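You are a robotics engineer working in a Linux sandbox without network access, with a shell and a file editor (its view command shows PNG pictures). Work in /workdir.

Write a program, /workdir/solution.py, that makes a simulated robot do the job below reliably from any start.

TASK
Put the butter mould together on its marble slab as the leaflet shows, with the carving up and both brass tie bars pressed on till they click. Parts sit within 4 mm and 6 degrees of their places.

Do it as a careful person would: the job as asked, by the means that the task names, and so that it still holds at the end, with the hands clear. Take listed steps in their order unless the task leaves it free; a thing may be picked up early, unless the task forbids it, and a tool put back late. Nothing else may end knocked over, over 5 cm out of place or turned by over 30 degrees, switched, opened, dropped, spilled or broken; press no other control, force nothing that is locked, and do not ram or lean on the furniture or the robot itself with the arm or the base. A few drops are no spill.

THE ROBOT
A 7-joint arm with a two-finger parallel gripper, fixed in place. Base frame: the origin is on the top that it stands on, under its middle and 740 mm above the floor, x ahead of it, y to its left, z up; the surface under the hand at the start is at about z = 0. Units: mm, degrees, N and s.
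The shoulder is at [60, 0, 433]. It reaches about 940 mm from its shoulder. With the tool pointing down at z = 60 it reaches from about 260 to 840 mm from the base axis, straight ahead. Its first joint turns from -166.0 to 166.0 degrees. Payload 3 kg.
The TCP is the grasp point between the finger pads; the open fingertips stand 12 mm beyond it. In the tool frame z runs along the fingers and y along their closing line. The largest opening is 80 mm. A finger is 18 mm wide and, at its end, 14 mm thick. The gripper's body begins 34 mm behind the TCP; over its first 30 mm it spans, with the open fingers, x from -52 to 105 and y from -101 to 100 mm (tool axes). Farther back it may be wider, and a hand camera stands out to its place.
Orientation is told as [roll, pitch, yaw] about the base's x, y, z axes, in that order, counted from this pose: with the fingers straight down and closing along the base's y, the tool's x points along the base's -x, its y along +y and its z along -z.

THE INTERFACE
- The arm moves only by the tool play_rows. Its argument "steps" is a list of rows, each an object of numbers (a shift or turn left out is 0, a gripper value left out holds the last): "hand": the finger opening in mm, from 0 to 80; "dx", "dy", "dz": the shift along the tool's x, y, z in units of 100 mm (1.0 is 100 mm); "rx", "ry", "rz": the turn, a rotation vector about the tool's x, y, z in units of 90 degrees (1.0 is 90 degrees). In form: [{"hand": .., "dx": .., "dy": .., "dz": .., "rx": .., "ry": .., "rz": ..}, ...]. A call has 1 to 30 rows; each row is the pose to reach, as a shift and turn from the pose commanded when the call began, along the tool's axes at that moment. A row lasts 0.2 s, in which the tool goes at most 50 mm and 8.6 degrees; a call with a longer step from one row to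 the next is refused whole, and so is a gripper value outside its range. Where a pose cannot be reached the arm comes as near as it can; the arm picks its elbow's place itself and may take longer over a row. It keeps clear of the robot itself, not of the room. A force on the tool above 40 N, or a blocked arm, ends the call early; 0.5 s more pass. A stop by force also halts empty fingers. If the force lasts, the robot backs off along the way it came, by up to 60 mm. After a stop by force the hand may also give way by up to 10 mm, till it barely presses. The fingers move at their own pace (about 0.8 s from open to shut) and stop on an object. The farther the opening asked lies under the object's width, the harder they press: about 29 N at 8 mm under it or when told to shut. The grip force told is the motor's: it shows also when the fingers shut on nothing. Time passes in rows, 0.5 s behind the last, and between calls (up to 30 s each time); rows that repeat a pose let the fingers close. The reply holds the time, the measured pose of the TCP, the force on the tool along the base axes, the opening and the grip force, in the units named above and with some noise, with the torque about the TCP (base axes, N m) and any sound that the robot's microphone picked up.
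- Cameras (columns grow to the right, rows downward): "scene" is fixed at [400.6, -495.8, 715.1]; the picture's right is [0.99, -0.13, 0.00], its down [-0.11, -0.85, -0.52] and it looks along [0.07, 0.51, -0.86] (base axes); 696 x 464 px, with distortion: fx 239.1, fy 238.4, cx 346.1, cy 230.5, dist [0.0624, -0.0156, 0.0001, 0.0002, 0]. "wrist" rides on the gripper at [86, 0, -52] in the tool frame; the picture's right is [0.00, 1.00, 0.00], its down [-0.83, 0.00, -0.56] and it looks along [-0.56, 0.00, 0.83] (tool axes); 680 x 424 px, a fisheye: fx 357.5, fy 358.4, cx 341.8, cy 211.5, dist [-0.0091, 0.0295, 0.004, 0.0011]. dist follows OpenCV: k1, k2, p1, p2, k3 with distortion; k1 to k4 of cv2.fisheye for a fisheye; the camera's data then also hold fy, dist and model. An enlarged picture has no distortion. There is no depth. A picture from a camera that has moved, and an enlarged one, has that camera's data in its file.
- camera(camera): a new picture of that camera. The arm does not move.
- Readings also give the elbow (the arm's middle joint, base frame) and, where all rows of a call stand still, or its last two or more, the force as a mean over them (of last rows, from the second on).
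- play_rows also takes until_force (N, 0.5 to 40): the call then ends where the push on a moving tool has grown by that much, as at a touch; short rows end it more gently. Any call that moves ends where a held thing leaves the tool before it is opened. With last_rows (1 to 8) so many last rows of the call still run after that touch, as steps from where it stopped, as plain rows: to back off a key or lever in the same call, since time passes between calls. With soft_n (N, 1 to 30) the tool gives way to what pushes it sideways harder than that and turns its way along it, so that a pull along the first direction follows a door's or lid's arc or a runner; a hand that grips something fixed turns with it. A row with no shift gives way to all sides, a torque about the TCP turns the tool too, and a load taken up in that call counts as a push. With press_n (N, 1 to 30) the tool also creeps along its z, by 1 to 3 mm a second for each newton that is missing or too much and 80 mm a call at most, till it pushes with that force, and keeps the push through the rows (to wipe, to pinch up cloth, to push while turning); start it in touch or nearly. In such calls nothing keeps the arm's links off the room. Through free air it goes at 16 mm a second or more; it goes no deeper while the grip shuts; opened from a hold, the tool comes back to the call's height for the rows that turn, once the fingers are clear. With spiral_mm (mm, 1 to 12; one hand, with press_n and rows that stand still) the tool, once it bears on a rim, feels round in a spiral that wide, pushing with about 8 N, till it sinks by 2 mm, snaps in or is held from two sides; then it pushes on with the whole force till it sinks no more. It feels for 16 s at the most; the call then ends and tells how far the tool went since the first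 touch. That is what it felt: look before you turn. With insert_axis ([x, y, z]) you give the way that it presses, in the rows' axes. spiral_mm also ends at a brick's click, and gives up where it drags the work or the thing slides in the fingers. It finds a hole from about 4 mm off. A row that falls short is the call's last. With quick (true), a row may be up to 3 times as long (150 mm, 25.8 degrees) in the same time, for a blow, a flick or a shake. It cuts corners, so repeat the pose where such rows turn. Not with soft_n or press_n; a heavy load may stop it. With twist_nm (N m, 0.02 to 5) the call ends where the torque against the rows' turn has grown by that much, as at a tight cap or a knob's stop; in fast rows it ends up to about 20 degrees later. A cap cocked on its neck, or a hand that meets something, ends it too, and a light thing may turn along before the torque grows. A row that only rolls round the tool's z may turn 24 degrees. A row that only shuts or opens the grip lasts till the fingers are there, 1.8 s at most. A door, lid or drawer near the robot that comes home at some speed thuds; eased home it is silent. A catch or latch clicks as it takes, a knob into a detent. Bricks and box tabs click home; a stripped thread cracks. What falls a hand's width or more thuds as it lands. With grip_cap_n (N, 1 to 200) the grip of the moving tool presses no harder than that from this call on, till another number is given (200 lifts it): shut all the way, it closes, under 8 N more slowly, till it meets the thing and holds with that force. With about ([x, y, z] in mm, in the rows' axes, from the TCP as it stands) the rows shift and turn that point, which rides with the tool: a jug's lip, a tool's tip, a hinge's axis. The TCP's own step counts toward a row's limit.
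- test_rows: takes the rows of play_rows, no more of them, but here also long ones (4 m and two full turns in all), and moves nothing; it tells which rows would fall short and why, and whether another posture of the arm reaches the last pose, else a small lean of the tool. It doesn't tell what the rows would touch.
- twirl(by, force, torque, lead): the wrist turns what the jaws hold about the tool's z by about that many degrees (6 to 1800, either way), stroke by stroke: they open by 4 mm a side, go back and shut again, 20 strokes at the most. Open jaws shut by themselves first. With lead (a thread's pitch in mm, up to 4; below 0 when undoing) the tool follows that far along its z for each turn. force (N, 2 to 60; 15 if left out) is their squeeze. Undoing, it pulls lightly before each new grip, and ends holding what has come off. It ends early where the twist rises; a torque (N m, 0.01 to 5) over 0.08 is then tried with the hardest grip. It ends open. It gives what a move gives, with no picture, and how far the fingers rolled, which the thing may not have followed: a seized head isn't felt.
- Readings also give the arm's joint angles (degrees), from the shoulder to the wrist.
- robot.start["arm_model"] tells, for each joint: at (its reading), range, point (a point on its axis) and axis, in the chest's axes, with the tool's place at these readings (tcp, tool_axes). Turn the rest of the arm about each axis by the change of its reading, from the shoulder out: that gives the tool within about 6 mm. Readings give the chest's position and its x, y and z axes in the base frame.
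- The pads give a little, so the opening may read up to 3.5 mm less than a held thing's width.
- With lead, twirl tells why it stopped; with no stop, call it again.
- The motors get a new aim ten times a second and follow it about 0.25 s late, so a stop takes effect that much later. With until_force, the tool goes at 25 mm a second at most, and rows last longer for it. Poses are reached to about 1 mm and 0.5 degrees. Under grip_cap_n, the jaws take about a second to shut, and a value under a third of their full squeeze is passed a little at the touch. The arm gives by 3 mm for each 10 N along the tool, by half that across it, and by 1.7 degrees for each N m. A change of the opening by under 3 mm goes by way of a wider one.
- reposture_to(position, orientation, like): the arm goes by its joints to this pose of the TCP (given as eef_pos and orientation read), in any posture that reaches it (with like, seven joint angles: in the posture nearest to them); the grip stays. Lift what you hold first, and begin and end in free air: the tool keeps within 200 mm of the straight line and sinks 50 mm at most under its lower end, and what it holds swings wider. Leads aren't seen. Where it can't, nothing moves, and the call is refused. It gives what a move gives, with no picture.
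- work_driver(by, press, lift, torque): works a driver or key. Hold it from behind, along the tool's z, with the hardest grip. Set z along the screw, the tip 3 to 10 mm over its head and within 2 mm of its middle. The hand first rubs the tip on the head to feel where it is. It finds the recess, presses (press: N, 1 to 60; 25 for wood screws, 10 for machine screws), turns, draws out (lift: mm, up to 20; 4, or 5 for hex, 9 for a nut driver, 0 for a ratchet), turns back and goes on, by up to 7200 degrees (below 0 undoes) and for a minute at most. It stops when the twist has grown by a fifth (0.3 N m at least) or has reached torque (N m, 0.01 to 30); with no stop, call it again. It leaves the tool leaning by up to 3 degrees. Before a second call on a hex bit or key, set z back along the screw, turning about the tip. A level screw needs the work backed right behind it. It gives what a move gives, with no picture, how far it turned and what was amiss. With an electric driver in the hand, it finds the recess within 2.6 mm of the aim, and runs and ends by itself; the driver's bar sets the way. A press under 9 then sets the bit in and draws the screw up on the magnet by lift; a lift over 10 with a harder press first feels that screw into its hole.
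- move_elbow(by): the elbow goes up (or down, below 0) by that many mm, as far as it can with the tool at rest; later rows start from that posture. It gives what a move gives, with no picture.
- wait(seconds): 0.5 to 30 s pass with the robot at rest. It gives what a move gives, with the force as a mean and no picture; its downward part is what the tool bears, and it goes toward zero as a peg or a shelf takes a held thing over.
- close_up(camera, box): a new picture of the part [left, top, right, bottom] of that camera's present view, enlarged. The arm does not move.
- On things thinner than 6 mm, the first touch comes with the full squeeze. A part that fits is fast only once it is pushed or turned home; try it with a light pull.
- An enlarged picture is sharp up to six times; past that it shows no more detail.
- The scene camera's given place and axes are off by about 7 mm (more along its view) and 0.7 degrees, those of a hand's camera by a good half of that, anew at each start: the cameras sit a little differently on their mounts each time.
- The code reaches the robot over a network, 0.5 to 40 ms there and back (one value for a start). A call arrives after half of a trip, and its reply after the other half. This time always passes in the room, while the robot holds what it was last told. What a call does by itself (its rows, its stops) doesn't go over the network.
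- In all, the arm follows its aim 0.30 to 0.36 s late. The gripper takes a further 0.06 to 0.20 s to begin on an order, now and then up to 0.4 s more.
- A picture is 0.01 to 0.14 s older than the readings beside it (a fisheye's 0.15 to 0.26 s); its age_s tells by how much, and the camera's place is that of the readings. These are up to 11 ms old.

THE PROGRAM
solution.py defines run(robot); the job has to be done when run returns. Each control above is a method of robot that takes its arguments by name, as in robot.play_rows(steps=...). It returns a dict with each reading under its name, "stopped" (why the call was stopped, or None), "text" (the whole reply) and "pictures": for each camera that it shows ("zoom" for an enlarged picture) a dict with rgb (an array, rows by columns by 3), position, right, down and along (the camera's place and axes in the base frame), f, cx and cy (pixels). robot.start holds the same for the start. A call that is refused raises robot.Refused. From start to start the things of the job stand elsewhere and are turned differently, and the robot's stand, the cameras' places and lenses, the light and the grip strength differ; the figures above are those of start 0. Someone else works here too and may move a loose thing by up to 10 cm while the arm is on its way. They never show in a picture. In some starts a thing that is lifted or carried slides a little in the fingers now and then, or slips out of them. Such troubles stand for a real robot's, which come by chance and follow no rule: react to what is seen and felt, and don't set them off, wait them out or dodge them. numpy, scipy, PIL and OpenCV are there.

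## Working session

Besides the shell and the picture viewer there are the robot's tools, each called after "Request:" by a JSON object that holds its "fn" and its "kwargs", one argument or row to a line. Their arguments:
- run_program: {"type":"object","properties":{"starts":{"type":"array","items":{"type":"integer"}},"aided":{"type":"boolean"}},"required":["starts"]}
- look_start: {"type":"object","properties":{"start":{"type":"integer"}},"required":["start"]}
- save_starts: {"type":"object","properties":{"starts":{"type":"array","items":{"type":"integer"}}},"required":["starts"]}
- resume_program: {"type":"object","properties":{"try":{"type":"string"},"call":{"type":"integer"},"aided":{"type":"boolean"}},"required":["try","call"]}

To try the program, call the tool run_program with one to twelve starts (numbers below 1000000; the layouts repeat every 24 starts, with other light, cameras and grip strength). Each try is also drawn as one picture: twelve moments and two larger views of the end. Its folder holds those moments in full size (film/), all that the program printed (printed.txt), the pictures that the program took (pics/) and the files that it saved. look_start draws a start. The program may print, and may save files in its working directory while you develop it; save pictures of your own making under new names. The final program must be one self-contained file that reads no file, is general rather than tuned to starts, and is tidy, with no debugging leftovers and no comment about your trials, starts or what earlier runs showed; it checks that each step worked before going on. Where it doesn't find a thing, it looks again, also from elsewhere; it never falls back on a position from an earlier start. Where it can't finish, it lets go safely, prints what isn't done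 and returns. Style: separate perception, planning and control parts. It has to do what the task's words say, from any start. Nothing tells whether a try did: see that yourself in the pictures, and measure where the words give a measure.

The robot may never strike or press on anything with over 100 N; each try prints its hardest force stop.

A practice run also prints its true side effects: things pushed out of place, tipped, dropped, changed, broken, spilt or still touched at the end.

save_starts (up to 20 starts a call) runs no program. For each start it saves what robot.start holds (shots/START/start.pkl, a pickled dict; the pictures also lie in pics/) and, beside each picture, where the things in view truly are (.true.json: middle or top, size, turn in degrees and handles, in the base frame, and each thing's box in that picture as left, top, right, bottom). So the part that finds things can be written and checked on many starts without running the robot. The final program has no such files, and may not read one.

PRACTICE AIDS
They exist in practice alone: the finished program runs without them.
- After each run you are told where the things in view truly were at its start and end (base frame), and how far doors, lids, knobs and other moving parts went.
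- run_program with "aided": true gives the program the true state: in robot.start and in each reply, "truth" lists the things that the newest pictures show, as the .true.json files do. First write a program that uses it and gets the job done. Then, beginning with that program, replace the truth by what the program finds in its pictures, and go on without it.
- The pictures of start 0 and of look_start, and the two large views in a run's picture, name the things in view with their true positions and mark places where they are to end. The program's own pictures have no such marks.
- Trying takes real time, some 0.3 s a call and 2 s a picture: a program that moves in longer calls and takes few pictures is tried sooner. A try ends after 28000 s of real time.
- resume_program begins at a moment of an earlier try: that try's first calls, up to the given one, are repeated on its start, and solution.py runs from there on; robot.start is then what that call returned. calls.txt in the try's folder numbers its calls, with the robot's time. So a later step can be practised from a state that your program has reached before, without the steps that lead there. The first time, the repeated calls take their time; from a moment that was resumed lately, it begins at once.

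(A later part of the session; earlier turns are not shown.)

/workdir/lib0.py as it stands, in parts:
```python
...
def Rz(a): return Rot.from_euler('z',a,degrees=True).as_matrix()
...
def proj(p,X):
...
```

View /workdir/v/survey.png

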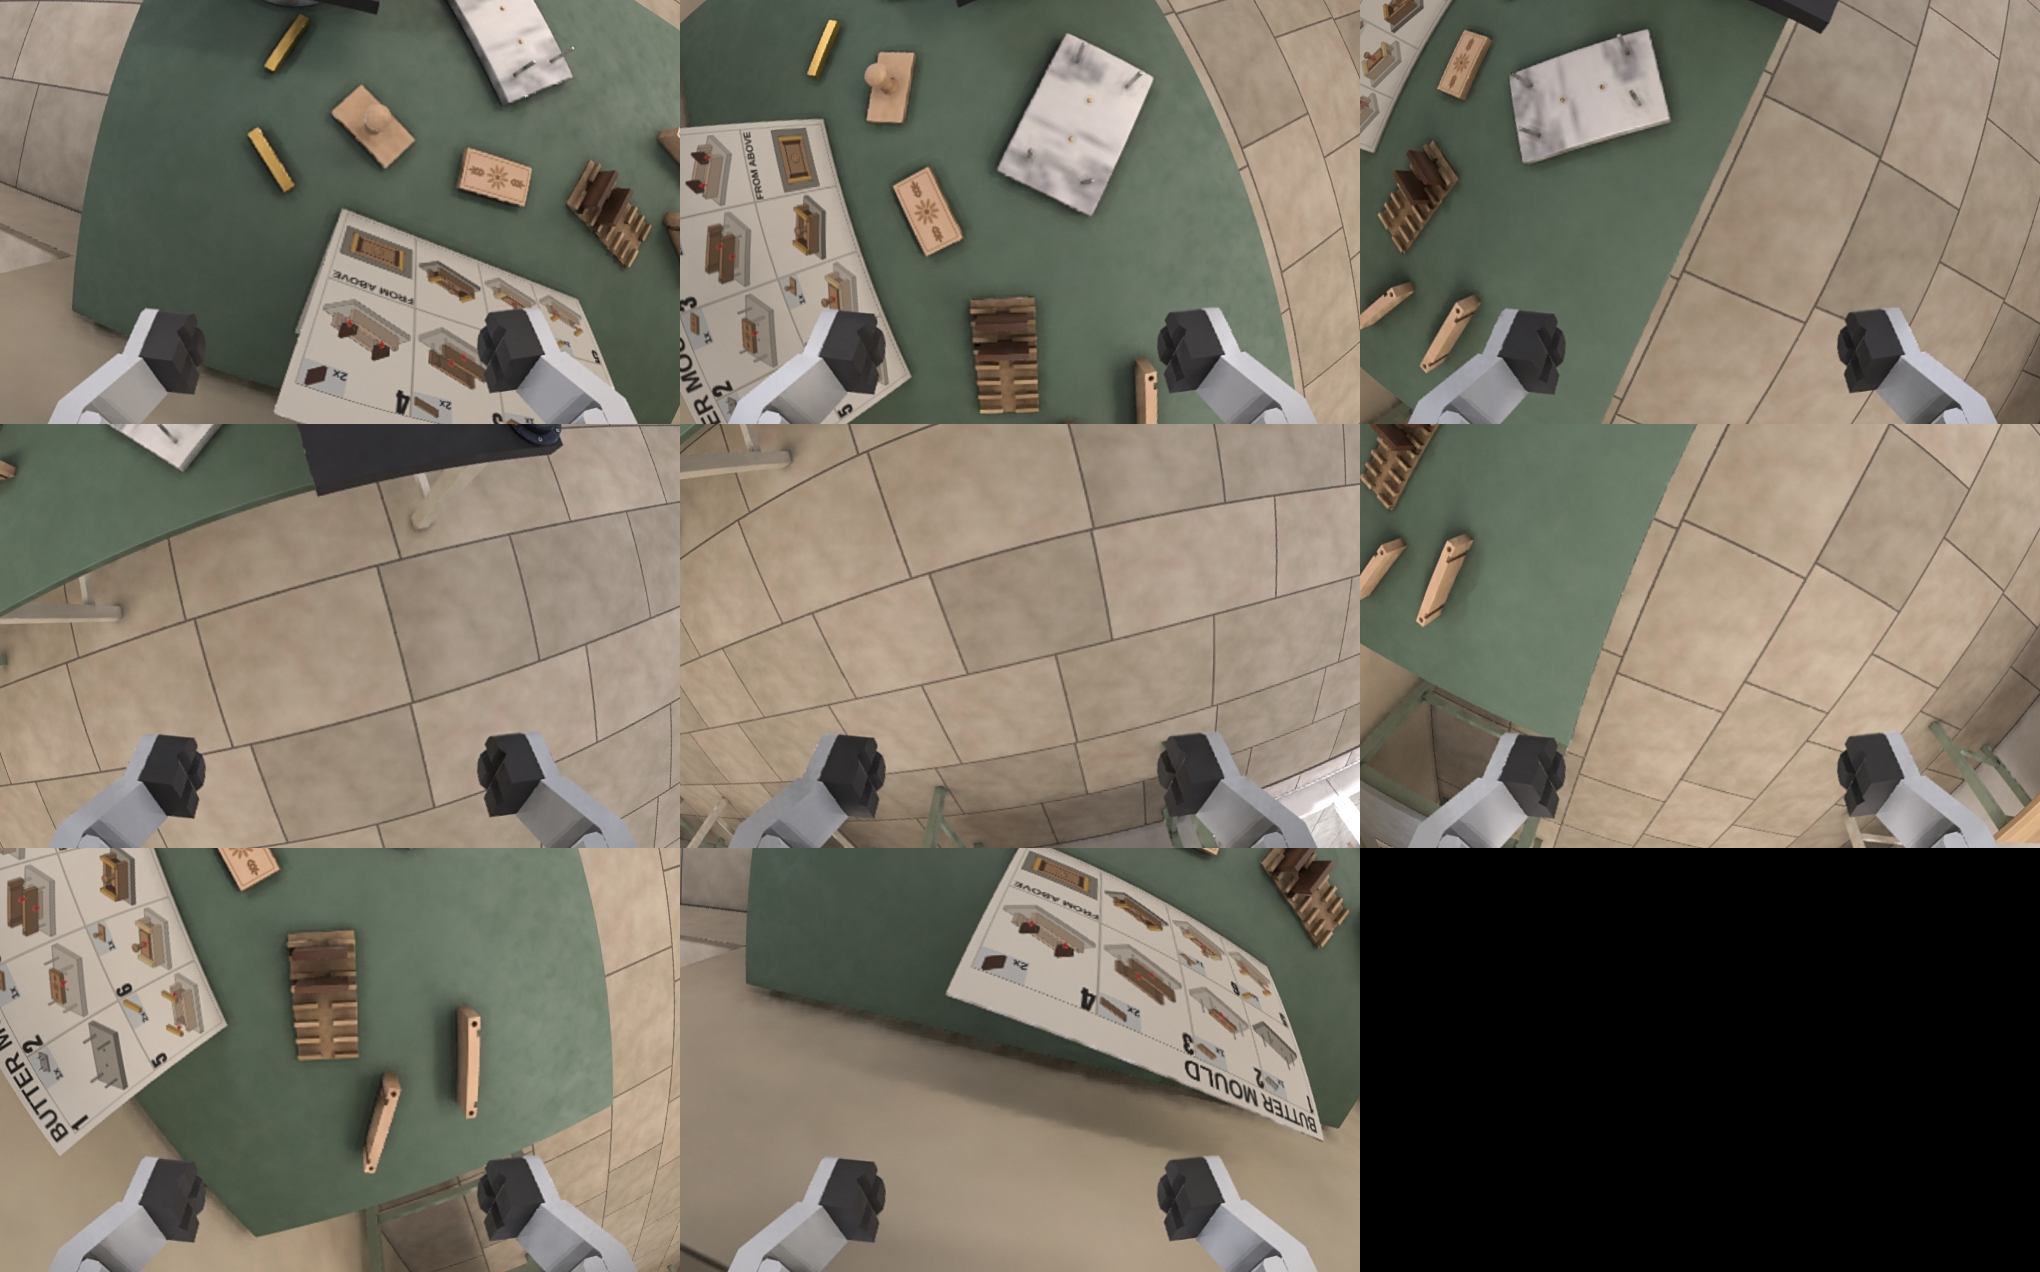

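View /workdir/v/zooms.png

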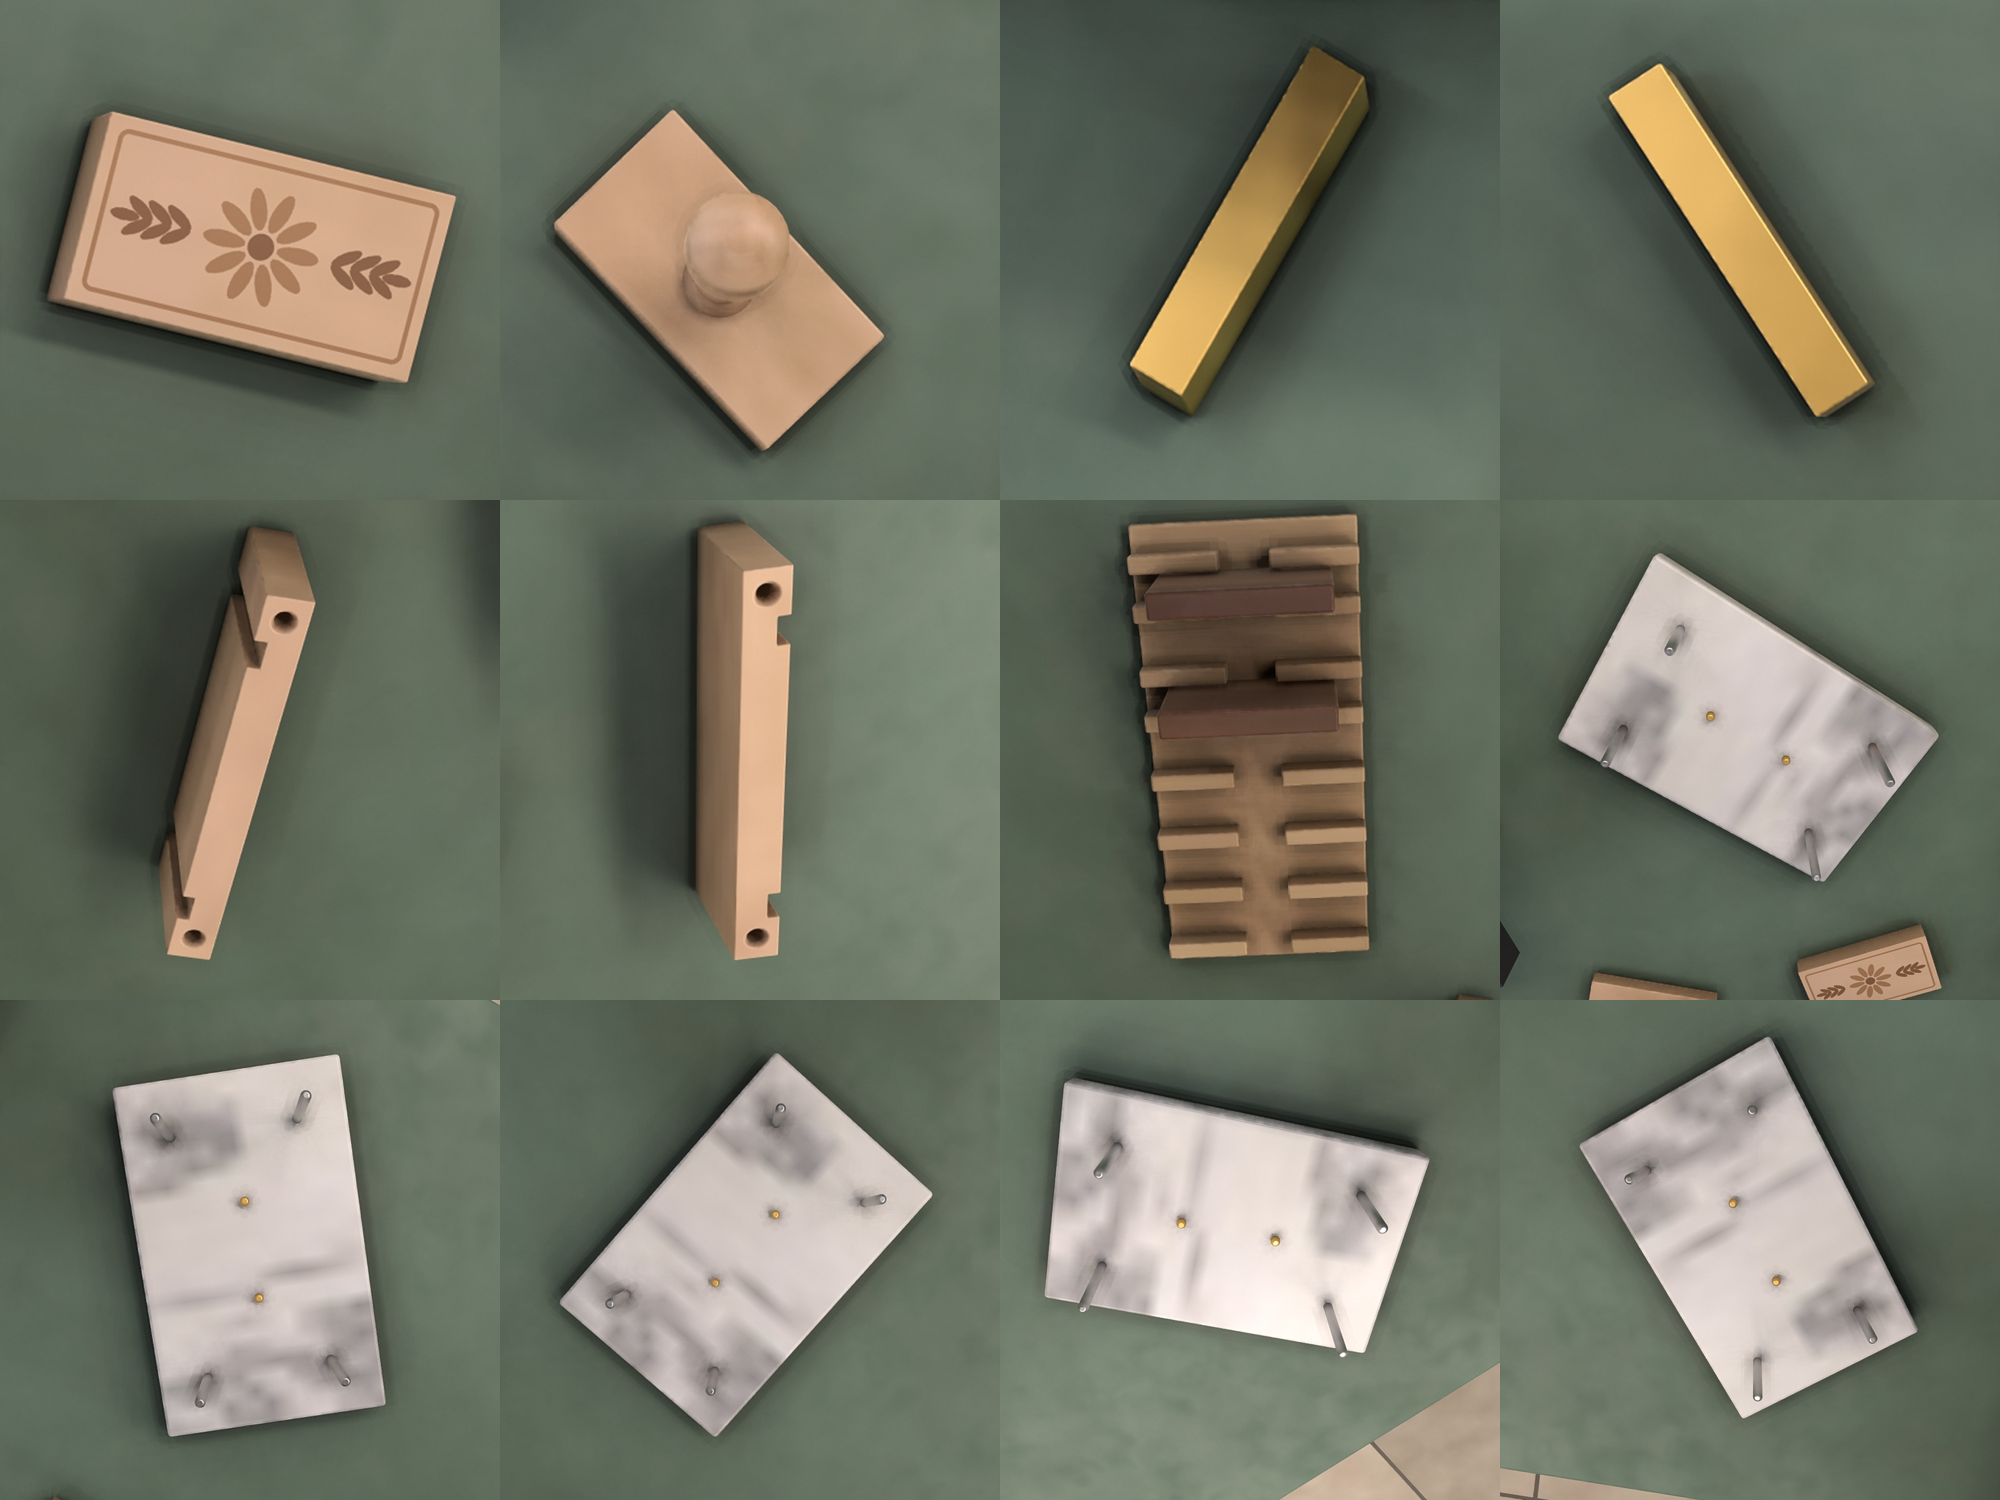

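Request:
{"fn": "run_program", "kwargs": {
  "starts": [1,2,3,11,14,19,21],
  "aided": true
}}

```text
start 1: the program ran to its end; ended at 50 s after 56 calls; force stops 0; side effects: none; picture: runs/010_start1/film.png
truly, at the start (base frame, mm): marble slab middle [249.0, 252.0, 43.0], turned -145.0 degrees; carved plate middle [216.0, 39.0, 8.0], turned -68.0 degrees; grooved side board middle [223.0, 685.0, 26.0], turned 0.0 degrees; dark end board middle [266.0, 463.0, 32.0], turned -87.0 degrees; grooved side board middle [464.0, 646.0, 26.0], turned 64.0 degrees; dark end board middle [268.0, 419.0, 32.0], turned -87.0 degrees; butter press middle [321.0, 38.0, 37.0], turned -100.0 degrees; brass tie bar middle [491.0, -26.0, 8.0], turned -62.0 degrees; brass tie bar middle [368.0, -87.0, 8.0], turned -145.0 degrees; board stand middle [265.0, 491.0, 9.0], turned -87.0 degrees; butter mould leaflet middle [537.0, 278.0, 133.0], turned -99.0 degrees
truly, at the end (base frame, mm): marble slab middle [249.0, 252.0, 43.0], turned -145.0 degrees; carved plate middle [216.0, 39.0, 8.0], turned -68.0 degrees; grooved side board middle [223.0, 685.0, 26.0], turned 0.0 degrees; dark end board middle [266.0, 463.0, 32.0], turned -87.0 degrees; grooved side board middle [464.0, 646.0, 26.0], turned 64.0 degrees; dark end board middle [268.0, 419.0, 32.0], turned -87.0 degrees; butter press middle [321.0, 38.0, 37.0], turned -100.0 degrees; brass tie bar middle [491.0, -26.0, 8.0], turned -62.0 degrees; brass tie bar middle [368.0, -87.0, 8.0], turned -145.0 degrees; butter mould leaflet middle [537.0, 278.0, 133.0], turned -99.0 degrees; board stand middle [265.0, 491.0, 9.0], turned -87.0 degrees

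start 2: the program ran to its end; ended at 51 s after 55 calls; force stops 0; side effects: none; picture: runs/010_start2/film.png
truly, at the start (base frame, mm): marble slab middle [242.0, 528.0, 43.0], turned -177.0 degrees; carved plate middle [135.0, 333.0, 8.0], turned -76.0 degrees; grooved side board middle [175.0, 815.0, 32.0], turned -178.0 degrees; dark end board middle [178.0, 715.0, 32.0], turned -88.0 degrees; grooved side board middle [177.0, 763.0, 32.0], turned -178.0 degrees; dark end board middle [180.0, 671.0, 32.0], turned -88.0 degrees; butter press middle [365.0, 210.0, 37.0], turned 167.0 degrees; brass tie bar middle [359.0, 339.0, 8.0], turned -108.0 degrees; brass tie bar middle [297.0, 103.0, 8.0], turned 119.0 degrees; butter mould leaflet middle [534.0, 486.0, 133.0], turned -87.0 degrees
truly, at the end (base frame, mm): marble slab middle [242.0, 528.0, 43.0], turned -177.0 degrees; carved plate middle [135.0, 333.0, 8.0], turned -76.0 degrees; grooved side board middle [175.0, 815.0, 32.0], turned -178.0 degrees; dark end board middle [178.0, 715.0, 32.0], turned -88.0 degrees; grooved side board middle [177.0, 763.0, 32.0], turned -178.0 degrees; dark end board middle [180.0, 671.0, 32.0], turned -88.0 degrees; butter press middle [365.0, 210.0, 37.0], turned 167.0 degrees; brass tie bar middle [359.0, 339.0, 8.0], turned -108.0 degrees; brass tie bar middle [297.0, 103.0, 8.0], turned 119.0 degrees; butter mould leaflet middle [534.0, 486.0, 133.0], turned -87.0 degrees; board stand middle [177.0, 743.0, 9.0], turned -88.0 degrees

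start 3: the program ran to its end; ended at 49 s after 56 calls; force stops 0; side effects: none; picture: runs/010_start3/film.png
truly, at the start (base frame, mm): marble slab middle [407.0, 249.0, 43.0], turned -2.0 degrees; carved plate middle [596.0, 167.0, 8.0], turned -11.0 degrees; grooved side board middle [351.0, 373.0, 26.0], turned -168.0 degrees; dark end board middle [203.0, 280.0, 32.0], turned 0.0 degrees; grooved side board middle [29.0, 329.0, 26.0], turned -99.0 degrees; dark end board middle [247.0, 280.0, 32.0], turned 0.0 degrees; butter press middle [639.0, 327.0, 37.0], turned 15.0 degrees; brass tie bar middle [785.0, 317.0, 8.0], turned 158.0 degrees; brass tie bar middle [866.0, 83.0, 8.0], turned 60.0 degrees; butter mould leaflet middle [374.0, 535.0, 133.0], turned 1.0 degrees; board stand middle [175.0, 280.0, 9.0], turned 0.0 degrees
truly, at the end (base frame, mm): marble slab middle [407.0, 249.0, 43.0], turned -2.0 degrees; carved plate middle [596.0, 167.0, 8.0], turned -11.0 degrees; grooved side board middle [351.0, 373.0, 26.0], turned -168.0 degrees; dark end board middle [203.0, 280.0, 32.0], turned 0.0 degrees; grooved side board middle [29.0, 329.0, 26.0], turned -99.0 degrees; dark end board middle [247.0, 280.0, 32.0], turned 0.0 degrees; butter press middle [639.0, 327.0, 37.0], turned 15.0 degrees; brass tie bar middle [785.0, 317.0, 8.0], turned 158.0 degrees; brass tie bar middle [866.0, 83.0, 8.0], turned 60.0 degrees; butter mould leaflet middle [374.0, 535.0, 133.0], turned 1.0 degrees; board stand middle [175.0, 280.0, 9.0], turned 0.0 degrees

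start 11: the program ran to its end; ended at 51 s after 53 calls; force stops 0; side effects: none; picture: runs/010_start11/film.png
truly, at the start (base frame, mm): marble slab middle [490.0, 190.0, 43.0], turned -126.0 degrees; carved plate middle [200.0, 9.0, 8.0], turned 135.0 degrees; grooved side board middle [806.0, 423.0, 32.0], turned 137.0 degrees; dark end board middle [737.0, 351.0, 32.0], turned -133.0 degrees; grooved side board middle [519.0, 492.0, 26.0], turned 59.0 degrees; dark end board middle [707.0, 319.0, 32.0], turned -133.0 degrees; butter press middle [358.0, 16.0, 37.0], turned -144.0 degrees; brass tie bar middle [338.0, -141.0, 8.0], turned 6.0 degrees; brass tie bar middle [284.0, 125.0, 8.0], turned -65.0 degrees
truly, at the end (base frame, mm): marble slab middle [490.0, 190.0, 43.0], turned -126.0 degrees; carved plate middle [200.0, 9.0, 8.0], turned 135.0 degrees; grooved side board middle [806.0, 423.0, 32.0], turned 137.0 degrees; dark end board middle [737.0, 351.0, 32.0], turned -133.0 degrees; grooved side board middle [519.0, 492.0, 26.0], turned 59.0 degrees; dark end board middle [707.0, 319.0, 32.0], turned -133.0 degrees; butter press middle [358.0, 16.0, 37.0], turned -144.0 degrees; brass tie bar middle [338.0, -141.0, 8.0], turned 6.0 degrees; brass tie bar middle [284.0, 125.0, 8.0], turned -65.0 degrees; butter mould leaflet middle [725.0, 27.0, 133.0], turned -149.0 degrees

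start 14: the program ran to its end; ended at 50 s after 55 calls; force stops 0; side effects: none; picture: runs/010_start14/film.png
truly, at the start (base frame, mm): marble slab middle [416.0, -126.0, 43.0], turned -76.0 degrees; carved plate middle [196.0, -47.0, 8.0], turned 179.0 degrees; grooved side board middle [755.0, -196.0, 32.0], turned 97.0 degrees; dark end board middle [656.0, -209.0, 32.0], turned -173.0 degrees; grooved side board middle [851.0, -155.0, 26.0], turned 93.0 degrees; dark end board middle [612.0, -215.0, 32.0], turned -173.0 degrees; butter press middle [146.0, -241.0, 37.0], turned -139.0 degrees; brass tie bar middle [275.0, -285.0, 8.0], turned 80.0 degrees; brass tie bar middle [31.0, -247.0, 8.0], turned -7.0 degrees; butter mould leaflet middle [387.0, -443.0, 133.0], turned 175.0 degrees; board stand middle [684.0, -205.0, 9.0], turned -173.0 degrees
truly, at the end (base frame, mm): marble slab middle [416.0, -126.0, 43.0], turned -76.0 degrees; carved plate middle [196.0, -47.0, 8.0], turned 179.0 degrees; grooved side board middle [755.0, -196.0, 32.0], turned 97.0 degrees; dark end board middle [656.0, -209.0, 32.0], turned -173.0 degrees; grooved side board middle [851.0, -155.0, 26.0], turned 93.0 degrees; dark end board middle [612.0, -215.0, 32.0], turned -173.0 degrees; butter press middle [146.0, -241.0, 37.0], turned -139.0 degrees; brass tie bar middle [275.0, -285.0, 8.0], turned 80.0 degrees; brass tie bar middle [31.0, -247.0, 8.0], turned -7.0 degrees; butter mould leaflet middle [387.0, -443.0, 133.0], turned 175.0 degrees

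start 19: the program ran to its end; ended at 54 s after 56 calls; force stops 0; side effects: none; picture: runs/010_start19/film.png
truly, at the start (base frame, mm): marble slab middle [419.0, 53.0, 43.0], turned -128.0 degrees; carved plate middle [205.0, -8.0, 8.0], turned -124.0 degrees; grooved side board middle [287.0, 186.0, 26.0], turned -121.0 degrees; dark end board middle [563.0, 308.0, 32.0], turned -159.0 degrees; grooved side board middle [608.0, 326.0, 32.0], turned 111.0 degrees; dark end board middle [522.0, 292.0, 32.0], turned -159.0 degrees; butter press middle [318.0, -144.0, 37.0], turned -109.0 degrees; brass tie bar middle [154.0, -364.0, 8.0], turned 70.0 degrees; brass tie bar middle [48.0, -205.0, 8.0], turned -51.0 degrees; butter mould leaflet middle [593.0, -193.0, 133.0], turned -131.0 degrees
truly, at the end (base frame, mm): marble slab middle [419.0, 53.0, 43.0], turned -128.0 degrees; carved plate middle [205.0, -8.0, 8.0], turned -124.0 degrees; grooved side board middle [287.0, 186.0, 26.0], turned -121.0 degrees; dark end board middle [563.0, 308.0, 32.0], turned -159.0 degrees; grooved side board middle [608.0, 326.0, 32.0], turned 111.0 degrees; dark end board middle [522.0, 292.0, 32.0], turned -159.0 degrees; butter press middle [318.0, -144.0, 37.0], turned -109.0 degrees; brass tie bar middle [154.0, -364.0, 8.0], turned 70.0 degrees; brass tie bar middle [48.0, -205.0, 8.0], turned -51.0 degrees; butter mould leaflet middle [593.0, -193.0, 133.0], turned -131.0 degrees

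start 21: the program ran to its end; ended at 48 s after 54 calls; force stops 0; side effects: none; picture: runs/010_start21/film.png
truly, at the start (base frame, mm): marble slab middle [202.0, 417.0, 43.0], turned -165.0 degrees; carved plate middle [222.0, 241.0, 8.0], turned -102.0 degrees; grooved side board middle [238.0, 819.0, 32.0], turned -160.0 degrees; dark end board middle [272.0, 725.0, 32.0], turned -70.0 degrees; grooved side board middle [269.0, 601.0, 26.0], turned 167.0 degrees; dark end board middle [287.0, 684.0, 32.0], turned -70.0 degrees; butter press middle [327.0, 225.0, 37.0], turned 89.0 degrees; brass tie bar middle [182.0, 116.0, 8.0], turned 117.0 degrees; brass tie bar middle [298.0, -23.0, 8.0], turned 52.0 degrees; butter mould leaflet middle [509.0, 446.0, 133.0], turned -94.0 degrees
truly, at the end (base frame, mm): marble slab middle [202.0, 417.0, 43.0], turned -165.0 degrees; carved plate middle [222.0, 241.0, 8.0], turned -102.0 degrees; grooved side board middle [238.0, 819.0, 32.0], turned -160.0 degrees; dark end board middle [272.0, 725.0, 32.0], turned -70.0 degrees; grooved side board middle [269.0, 601.0, 26.0], turned 167.0 degrees; dark end board middle [287.0, 684.0, 32.0], turned -70.0 degrees; butter press middle [327.0, 225.0, 37.0], turned 89.0 degrees; brass tie bar middle [182.0, 116.0, 8.0], turned 117.0 degrees; brass tie bar middle [298.0, -23.0, 8.0], turned 52.0 degrees; butter mould leaflet middle [509.0, 446.0, 133.0], turned -94.0 degrees
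```

```bash
cd /workdir; cat > colstat.py <<'E'
import glob,pickle,numpy as np,cv2
from lib0 import *
from collections import defaultdict
S=defaultdict(list)
for f in sorted(glob.glob('runs/0*/survey.pkl')):
    views,zooms=pickle.load(open(f,'rb'))
    for v in views:
        p=v['pic']; im=cv2.GaussianBlur(p['rgb'].astype(np.float32),(0,0),0.7)+4
        L=np.log(im); u=L[...,0]-L[...,1]; w=L[...,2]-L[...,1]
        g=(u<-0.06)&(w<0.02)
        if g.mean()<0.08: continue
        ref=np.array([np.median(u[g]),np.median(w[g]),np.median(L[...,1][g])])
        S['table'].append(ref)
        for t in v['truth']:
            if 'leaflet' in t['name']: continue
            sz=np.array(t['size']); z=t['foot_top_z'][1]
            if 'slab' in t['name']: z=20
            if 'press' in t['name']: z=10
            if 'stand' in t['name']: z=10
            P=np.array([[a*sz[0]*.35,b*sz[1]*.35,0] for a in np.linspace(-1,1,5) for b in np.linspace(-1,1,5)])
            if 'end' in t['name'] or 'bar' in t['name']: P[:,0]*=0.3
            if 'side' in t['name']: P[:,1]*=0.3
            uv=proj(p,P@Rz(t['yaw']).T+[*t['centre'][:2],z]).round().astype(int)
            if uv[:,0].min()<60 or uv[:,0].max()>620 or uv[:,1].min()<0 or uv[:,1].max()>300: continue
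            F=np.c_[u[uv[:,1],uv[:,0]],w[uv[:,1],uv[:,0]],L[uv[:,1],uv[:,0],1]]
            S[t['name']].append(np.r_[np.median(F,0)-ref,np.median(F,0)])
np.set_printoptions(precision=2,suppress=True,linewidth=150)
for k,v in S.items():
    v=np.array(v); print(k,len(v)); print(np.percentile(v,[0,10,50,90,100],axis=0).T.ravel()[:15], np.std(v,0))
E
python3 colstat.py
```

```text
table 61
[-0.17 -0.15 -0.13 -0.09 -0.07 -0.23 -0.21 -0.16 -0.12 -0.08  4.25  4.35  4.58  4.76  4.91] [0.02 0.03 0.16]
carved plate 17
[ 0.32  0.32  0.34  0.35  0.36 -0.1  -0.06 -0.05 -0.03 -0.02  0.29  0.38  0.44  0.59  0.59] [0.01 0.02 0.08 0.03 0.04 0.11]
dark end board 26
[ 0.34  0.36  0.39  0.42  0.46 -0.11 -0.09 -0.04  0.03  0.04 -0.94 -0.58 -0.39 -0.23 -0.12] [0.03 0.05 0.17 0.04 0.05 0.21]
butter press 20
[ 0.32  0.33  0.34  0.36  0.36 -0.09 -0.09 -0.07 -0.06 -0.03  0.29  0.33  0.4   0.46  0.49] [0.01 0.02 0.05 0.02 0.03 0.11]
brass tie bar 38
[ 0.06  0.21  0.33  0.39  0.41 -0.69 -0.54 -0.39 -0.23 -0.05 -0.45 -0.15  0.45  0.7   0.88] [0.08 0.13 0.34 0.08 0.13 0.36]
marble slab 18
[0.15 0.16 0.17 0.18 0.2  0.1  0.11 0.14 0.15 0.16 0.53 0.55 0.67 0.76 0.81] [0.01 0.02 0.08 0.02 0.02 0.09]
grooved side board 21
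[ 0.29  0.3   0.32  0.33  0.36 -0.12 -0.09 -0.05 -0.    0.03  0.11  0.27  0.49  0.61  0.7 ] [0.02 0.04 0.14 0.02 0.04 0.14]
board stand 5
[ 0.35  0.35  0.36  0.37  0.38 -0.12 -0.12 -0.11 -0.09 -0.08 -0.66 -0.53 -0.3  -0.14 -0.12] [0.01 0.02 0.19 0.02 0.02 0.26]
```

```bash
mkdir -p /workdir/src; cd /workdir; cat > src/a_geometry.py <<'E'
"""Assembles the butter mould on its marble slab, in the order of the leaflet.

The file has five parts: geometry and part models, perception, planning, control, and the job itself.
Lengths are in mm, angles in degrees, forces in N.  A pose is a 4x4 matrix in the base frame.
"""
import itertools
from dataclasses import dataclass, field

import cv2
import numpy as np
from scipy import ndimage
from scipy.spatial.transform import Rotation

# ======================================================================================
# Geometry
# ======================================================================================

TOOL_DOWN = np.diag([-1.0, 1.0, -1.0, 1.0])
UP = np.array([0.0, 0.0, 1.0])


def shift(x=0.0, y=0.0, z=0.0):
    pose = np.eye(4)
    pose[:3, 3] = x, y, z
    return pose


def turn(x=0.0, y=0.0, z=0.0):
    """The pose turned by a rotation vector."""
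    pose = np.eye(4)
    pose[:3, :3] = cv2.Rodrigues(np.radians([x, y, z]))[0]
    return pose


def flat_pose(x, y, z, yaw):
    return shift(x, y, z) @ turn(z=yaw)


def nudge(twist):
    """The pose for three shifts and a rotation vector."""
    return shift(*twist[:3]) @ turn(*twist[3:])


def inverse(pose):
    back = np.eye(4)
    back[:3, :3] = pose[:3, :3].T
    back[:3, 3] = -pose[:3, :3].T @ pose[:3, 3]
    return back


def transform(pose, points):
    return np.asarray(points, float) @ pose[:3, :3].T + pose[:3, 3]


def rotation_vector(pose):
    return Rotation.from_matrix(pose[:3, :3]).as_rotvec(degrees=True)


def yaw_of(pose):
    return np.degrees(np.arctan2(pose[1, 0], pose[0, 0]))


def wrap(angle, period=360.0):
    return (angle + period / 2) % period - period / 2


def gap(first, second):
    """Distance and angle between two poses."""
    step = inverse(first) @ second
    return np.linalg.norm(step[:3, 3]), np.linalg.norm(rotation_vector(step))


def blend(first, second, share):
    step = inverse(first) @ second
    return first @ shift(*(share * step[:3, 3])) @ turn(*(share * rotation_vector(step)))


def unit(vectors):
    vectors = np.asarray(vectors, float)
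    return vectors / np.maximum(np.linalg.norm(vectors, axis=-1, keepdims=True), 1e-9)


@dataclass
class Box:
    """A block with its middle at the origin of `pose`."""
    pose: np.ndarray
    half: np.ndarray

    @staticmethod
    def spanning(xs, ys, zs):
        low, high = np.array([sorted(xs), sorted(ys), sorted(zs)], float).T
        return Box(shift(*(low + high) / 2), (high - low) / 2)

    def moved(self, pose):
        return Box(pose @ self.pose, self.half)

    def corners(self):
        return transform(self.pose, np.array(list(itertools.product((-1, 1), repeat=3))) * self.half)

    def distance(self, points):
        """Signed distance of the points from the surface."""
        beyond = np.abs(transform(inverse(self.pose), points)) - self.half
        return np.linalg.norm(np.maximum(beyond, 0), axis=-1) + np.minimum(beyond.max(axis=-1), 0)

    def hides(self, eye, points, margin):
        """Which of the points lie behind the block, grown by `margin`, as seen from `eye`."""
        back = inverse(self.pose)
        origin = transform(back, eye)
        ray = transform(back, points) - origin
        ray[np.abs(ray) < 1e-9] = 1e-9
        first, second = (-self.half - margin - origin) / ray, (self.half + margin - origin) / ray
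        enter, leave = np.minimum(first, second).max(axis=-1), np.maximum(first, second).min(axis=-1)
        return (enter < leave) & (enter < 1) & (leave > 0)

    def surface(self, spacing):
        """Points all over the surface."""
        lines = [np.linspace(-h, h, int(np.ceil(2 * h / spacing)) + 1) for h in self.half]
        grid = np.stack(np.meshgrid(*lines), axis=-1).reshape(-1, 3)
        return transform(self.pose, grid[(np.abs(grid) > self.half - 1e-6).any(axis=1)])

E
cat > dev_fit0.py <<'E'
import sys; sys.path.insert(0,'src')
exec(open('src/a_geometry.py').read())
import pickle,glob
from scipy.optimize import least_squares
from lib0 import proj
# bundle adjustment on slab silhouettes to learn dims and the camera error
def slab_edges(L,W,H,bev):
    out=[]
    for s in(-1,1):
        out.append((np.array([-L/2+8,s*W/2,H]),np.array([L/2-8,s*W/2,H]),np.array([0,s,0.])))
        out.append((np.array([s*L/2,-W/2+8,H]),np.array([s*L/2,W/2-8,H]),np.array([s,0,0.])))
    return out
def cam(p,m):
    A=np.c_[p['right'],p['down'],p['along']]; U,_,V=np.linalg.svd(A); A=U@V
    T=np.eye(4); T[:3,:3]=A; T[:3,3]=p['position']; return T@nudge(m)
def pr(p,m,X,fs=1):
    Y=transform(inverse(cam(p,m)),X); return np.c_[p['cx']+p['f']*fs*Y[:,0]/Y[:,2],p['cy']+p['f']*fs*Y[:,1]/Y[:,2]]
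for f in sorted(glob.glob('runs/0*/survey.pkl')):
    views,zooms=pickle.load(open(f,'rb'))
    Z=[z for z in zooms if 'slab' in z['thing']['name']]
    t=Z[0]['thing']; x=np.r_[t['centre'][:2],t['yaw'],np.zeros(6),220,140,20,1]
    for rng in (25,12,4,3):
        obs=[]
        for z in Z:
            p=z['pic']; im=np.log(p['rgb'].astype(np.float32)+10); g=im.mean(2) if rng<10 else im[...,0]-im[...,1]
            g=cv2.GaussianBlur(g,(0,0),1.0)
            T=flat_pose(x[0],x[1],0,x[2]); eye=transform(inverse(T),p['position'])
            for k,(a,b,n) in enumerate(slab_edges(*x[9:12],0)):
                if (eye-a)@n>-15: continue
                s=np.linspace(0,1,40)[:,None]; uv=pr(p,x[3:9],transform(T,a+(b-a)*s))
                d=unit(uv[-1]-uv[0]); nn=np.array([-d[1],d[0]])
                if (pr(p,x[3:9],transform(T,[a+n]))[0]-uv[0])@nn<0: nn=-nn
                o=np.arange(-rng,rng+.1,.25); G=uv[:,None]+o[None,:,None]*nn
                prof=ndimage.map_coordinates(g,[G[...,1],G[...,0]],order=3,mode='nearest')
                j=np.gradient(prof,axis=1).argmin(1)
                obs.append((p,k,s,uv+o[j][:,None]*nn,nn))
        def res(y,full):
            y=y if full else np.r_[y,x[len(y):]]
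            T=flat_pose(y[0],y[1],0,y[2]); E=slab_edges(*y[9:12],0)
            return np.concatenate([(pr(p,y[3:9],transform(T,E[k][0]+(E[k][1]-E[k][0])*s),y[12])-m)@nn for p,k,s,m,nn in obs])
        n=9 if rng>10 else 12
        r=least_squares(res,x[:n],args=(False,),loss='soft_l1',f_scale=0.5); x[:n]=r.x
    np.set_printoptions(precision=2,suppress=True,linewidth=160)
    print(f[5:16],len(Z),x[:3]-np.r_[t['centre'][:2],t['yaw']],x[3:9],x[9:],'rms',np.median(np.abs(r.fun)).round(2))
E
python3 dev_fit0.py
```

```text
009_start6/ 5 [ 1.31 -0.36 -0.36] [ 0.22  2.78 10.34 -0.23  0.3   0.46] [219.29 139.65  22.2    1.  ] rms 0.04
010_start1/ 6 [0.07 0.95 0.03] [-0.08  0.83  3.12 -0.19  0.43 -0.19] [219.55 139.68  22.5    1.  ] rms 0.22
010_start11 6 [-0.53 -0.49 -0.28] [ 4.16 -0.79 -2.57  0.1  -0.13  0.32] [219.68 139.85  21.92   1.  ] rms 0.23
010_start14 6 [ 1.53  0.07 -0.58] [-2.31 -1.87 -3.32  0.27 -0.46 -0.12] [220.46 140.57  21.6    1.  ] rms 0.24
010_start19 6 [ 1.16 -0.45 -0.11] [-2.87  0.55 -4.98 -0.42  0.29 -0.15] [220.19 140.05  22.03   1.  ] rms 0.24
010_start2/ 6 [ 0.47 -1.16 -0.12] [ 2.99 -0.1  -5.56 -0.14 -0.18 -0.33] [220.21 140.13  22.17   1.  ] rms 0.24
010_start21 6 [0.82 0.71 0.05] [ 0.85  1.75  3.82  0.34 -0.12 -0.38] [220.44 140.44  21.87   1.  ] rms 0.23
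010_start3/ 6 [-1.48  0.64 -0.24] [ 1.77 -3.    1.25  0.19 -0.33 -0.03] [218.86 139.41  22.13   1.  ] rms 0.03
```

```bash
cd /workdir; sed -i "s/r=least_squares(res,x\[:n\],args=(False,),loss='soft_l1',f_scale=0.5)/r=least_squares(res,x[:n],args=(False,),loss='cauchy',f_scale=0.15 if rng<10 else 1)/" dev_fit0.py
cat >> dev_fit0.py <<'E'
    k=0;o=[]
    for p,kk,s,m,nn in obs:
        o.append(np.median(r.fun[k:k+40])); k+=40
    print('   ',np.array(o))
E
python3 dev_fit0.py
```

```text
009_start6/ 5 [ 1.32 -0.37 -0.36] [ 0.23  2.76 10.52 -0.23  0.3   0.46] [219.08 139.53  22.35   1.  ] rms 0.03
    [-0.25 -0.45 -0.01  0.02  0.04 -0.01 -0.01  0.03  0.01 -0.01  0.04 -0.01 -0.02  0.03  0.    0.01  0.01 -0.46]
010_start1/ 6 [0.06 0.93 0.08] [-0.13  0.58  3.53 -0.22  0.44 -0.23] [219.33 139.47  22.52   1.  ] rms 0.04
    [ 0.14 -0.4  -0.04  0.01  0.02  0.01  0.22 -0.5   0.01  0.02 -0.02 -0.01  0.01  0.14 -0.25 -0.   -0.03  0.28  0.22 -0.06 -0.21]
010_start11 6 [-0.48 -0.51 -0.39] [ 3.52 -0.79 -2.09  0.1  -0.06  0.43] [219.48 139.58  21.95   1.  ] rms 0.05
    [-0.23 -0.01  0.06  0.69  0.01  0.29 -0.68 -0.03  0.01 -0.2   0.    0.02  0.03 -0.04 -0.22 -0.02  0.03 -0.03  0.27]
010_start14 6 [ 1.48  0.11 -0.61] [-2.64 -2.   -3.94  0.26 -0.43 -0.09] [220.88 140.81  21.36   1.  ] rms 0.05
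    [ 0.01  0.01 -0.02  0.01  0.05  0.16  0.   -0.   -0.26  0.   -0.26 -0.23 -0.17  0.24 -0.69 -0.97 -0.02 -0.02  0.28  0.03]
010_start19 6 [ 1.17 -0.42  0.05] [-2.55  0.06 -4.63 -0.48  0.26 -0.32] [220.25 140.16  21.49   1.  ] rms 0.02
    [ 0.03 -0.95  0.    0.01 -0.01  0.01 -0.03  0.01  0.    0.11 -0.23  0.01  0.    0.   -0.7  -0.02  0.26  0.01 -0.01]
010_start2/ 6 [ 0.48 -1.17 -0.12] [ 2.9  -0.25 -5.55 -0.16 -0.17 -0.33] [220.26 140.18  21.98   1.  ] rms 0.12
    [-0.02  0.02 -0.04 -0.24  0.    0.27  0.02  0.21 -0.3   0.01  0.37  0.03  0.02 -0.53  0.03 -0.62 -0.02 -0.26  0.02 -0.42]
010_start21 6 [0.78 0.77 0.21] [ 1.01  1.49  3.27  0.3  -0.13 -0.54] [220.69 140.58  21.91   1.  ] rms 0.02
    [-0.   -0.99 -0.01  0.01  0.01  0.48 -0.01  0.02 -0.23 -0.01  0.74 -0.   -0.01 -0.02  0.   -0.01 -0.01 -0.51  0.02  0.  ]
010_start3/ 6 [-1.49  0.66 -0.08] [ 1.63 -3.43  1.13  0.14 -0.3  -0.18] [218.83 139.43  22.2    1.  ] rms 0.02
    [-0.    0.01 -0.01  0.01  0.22  0.02  0.01 -0.01 -0.01  0.02  0.01 -0.01  0.54 -0.01 -0.01 -0.24  0.01 -0.02 -0.   -0.1  -0.5 ]
```

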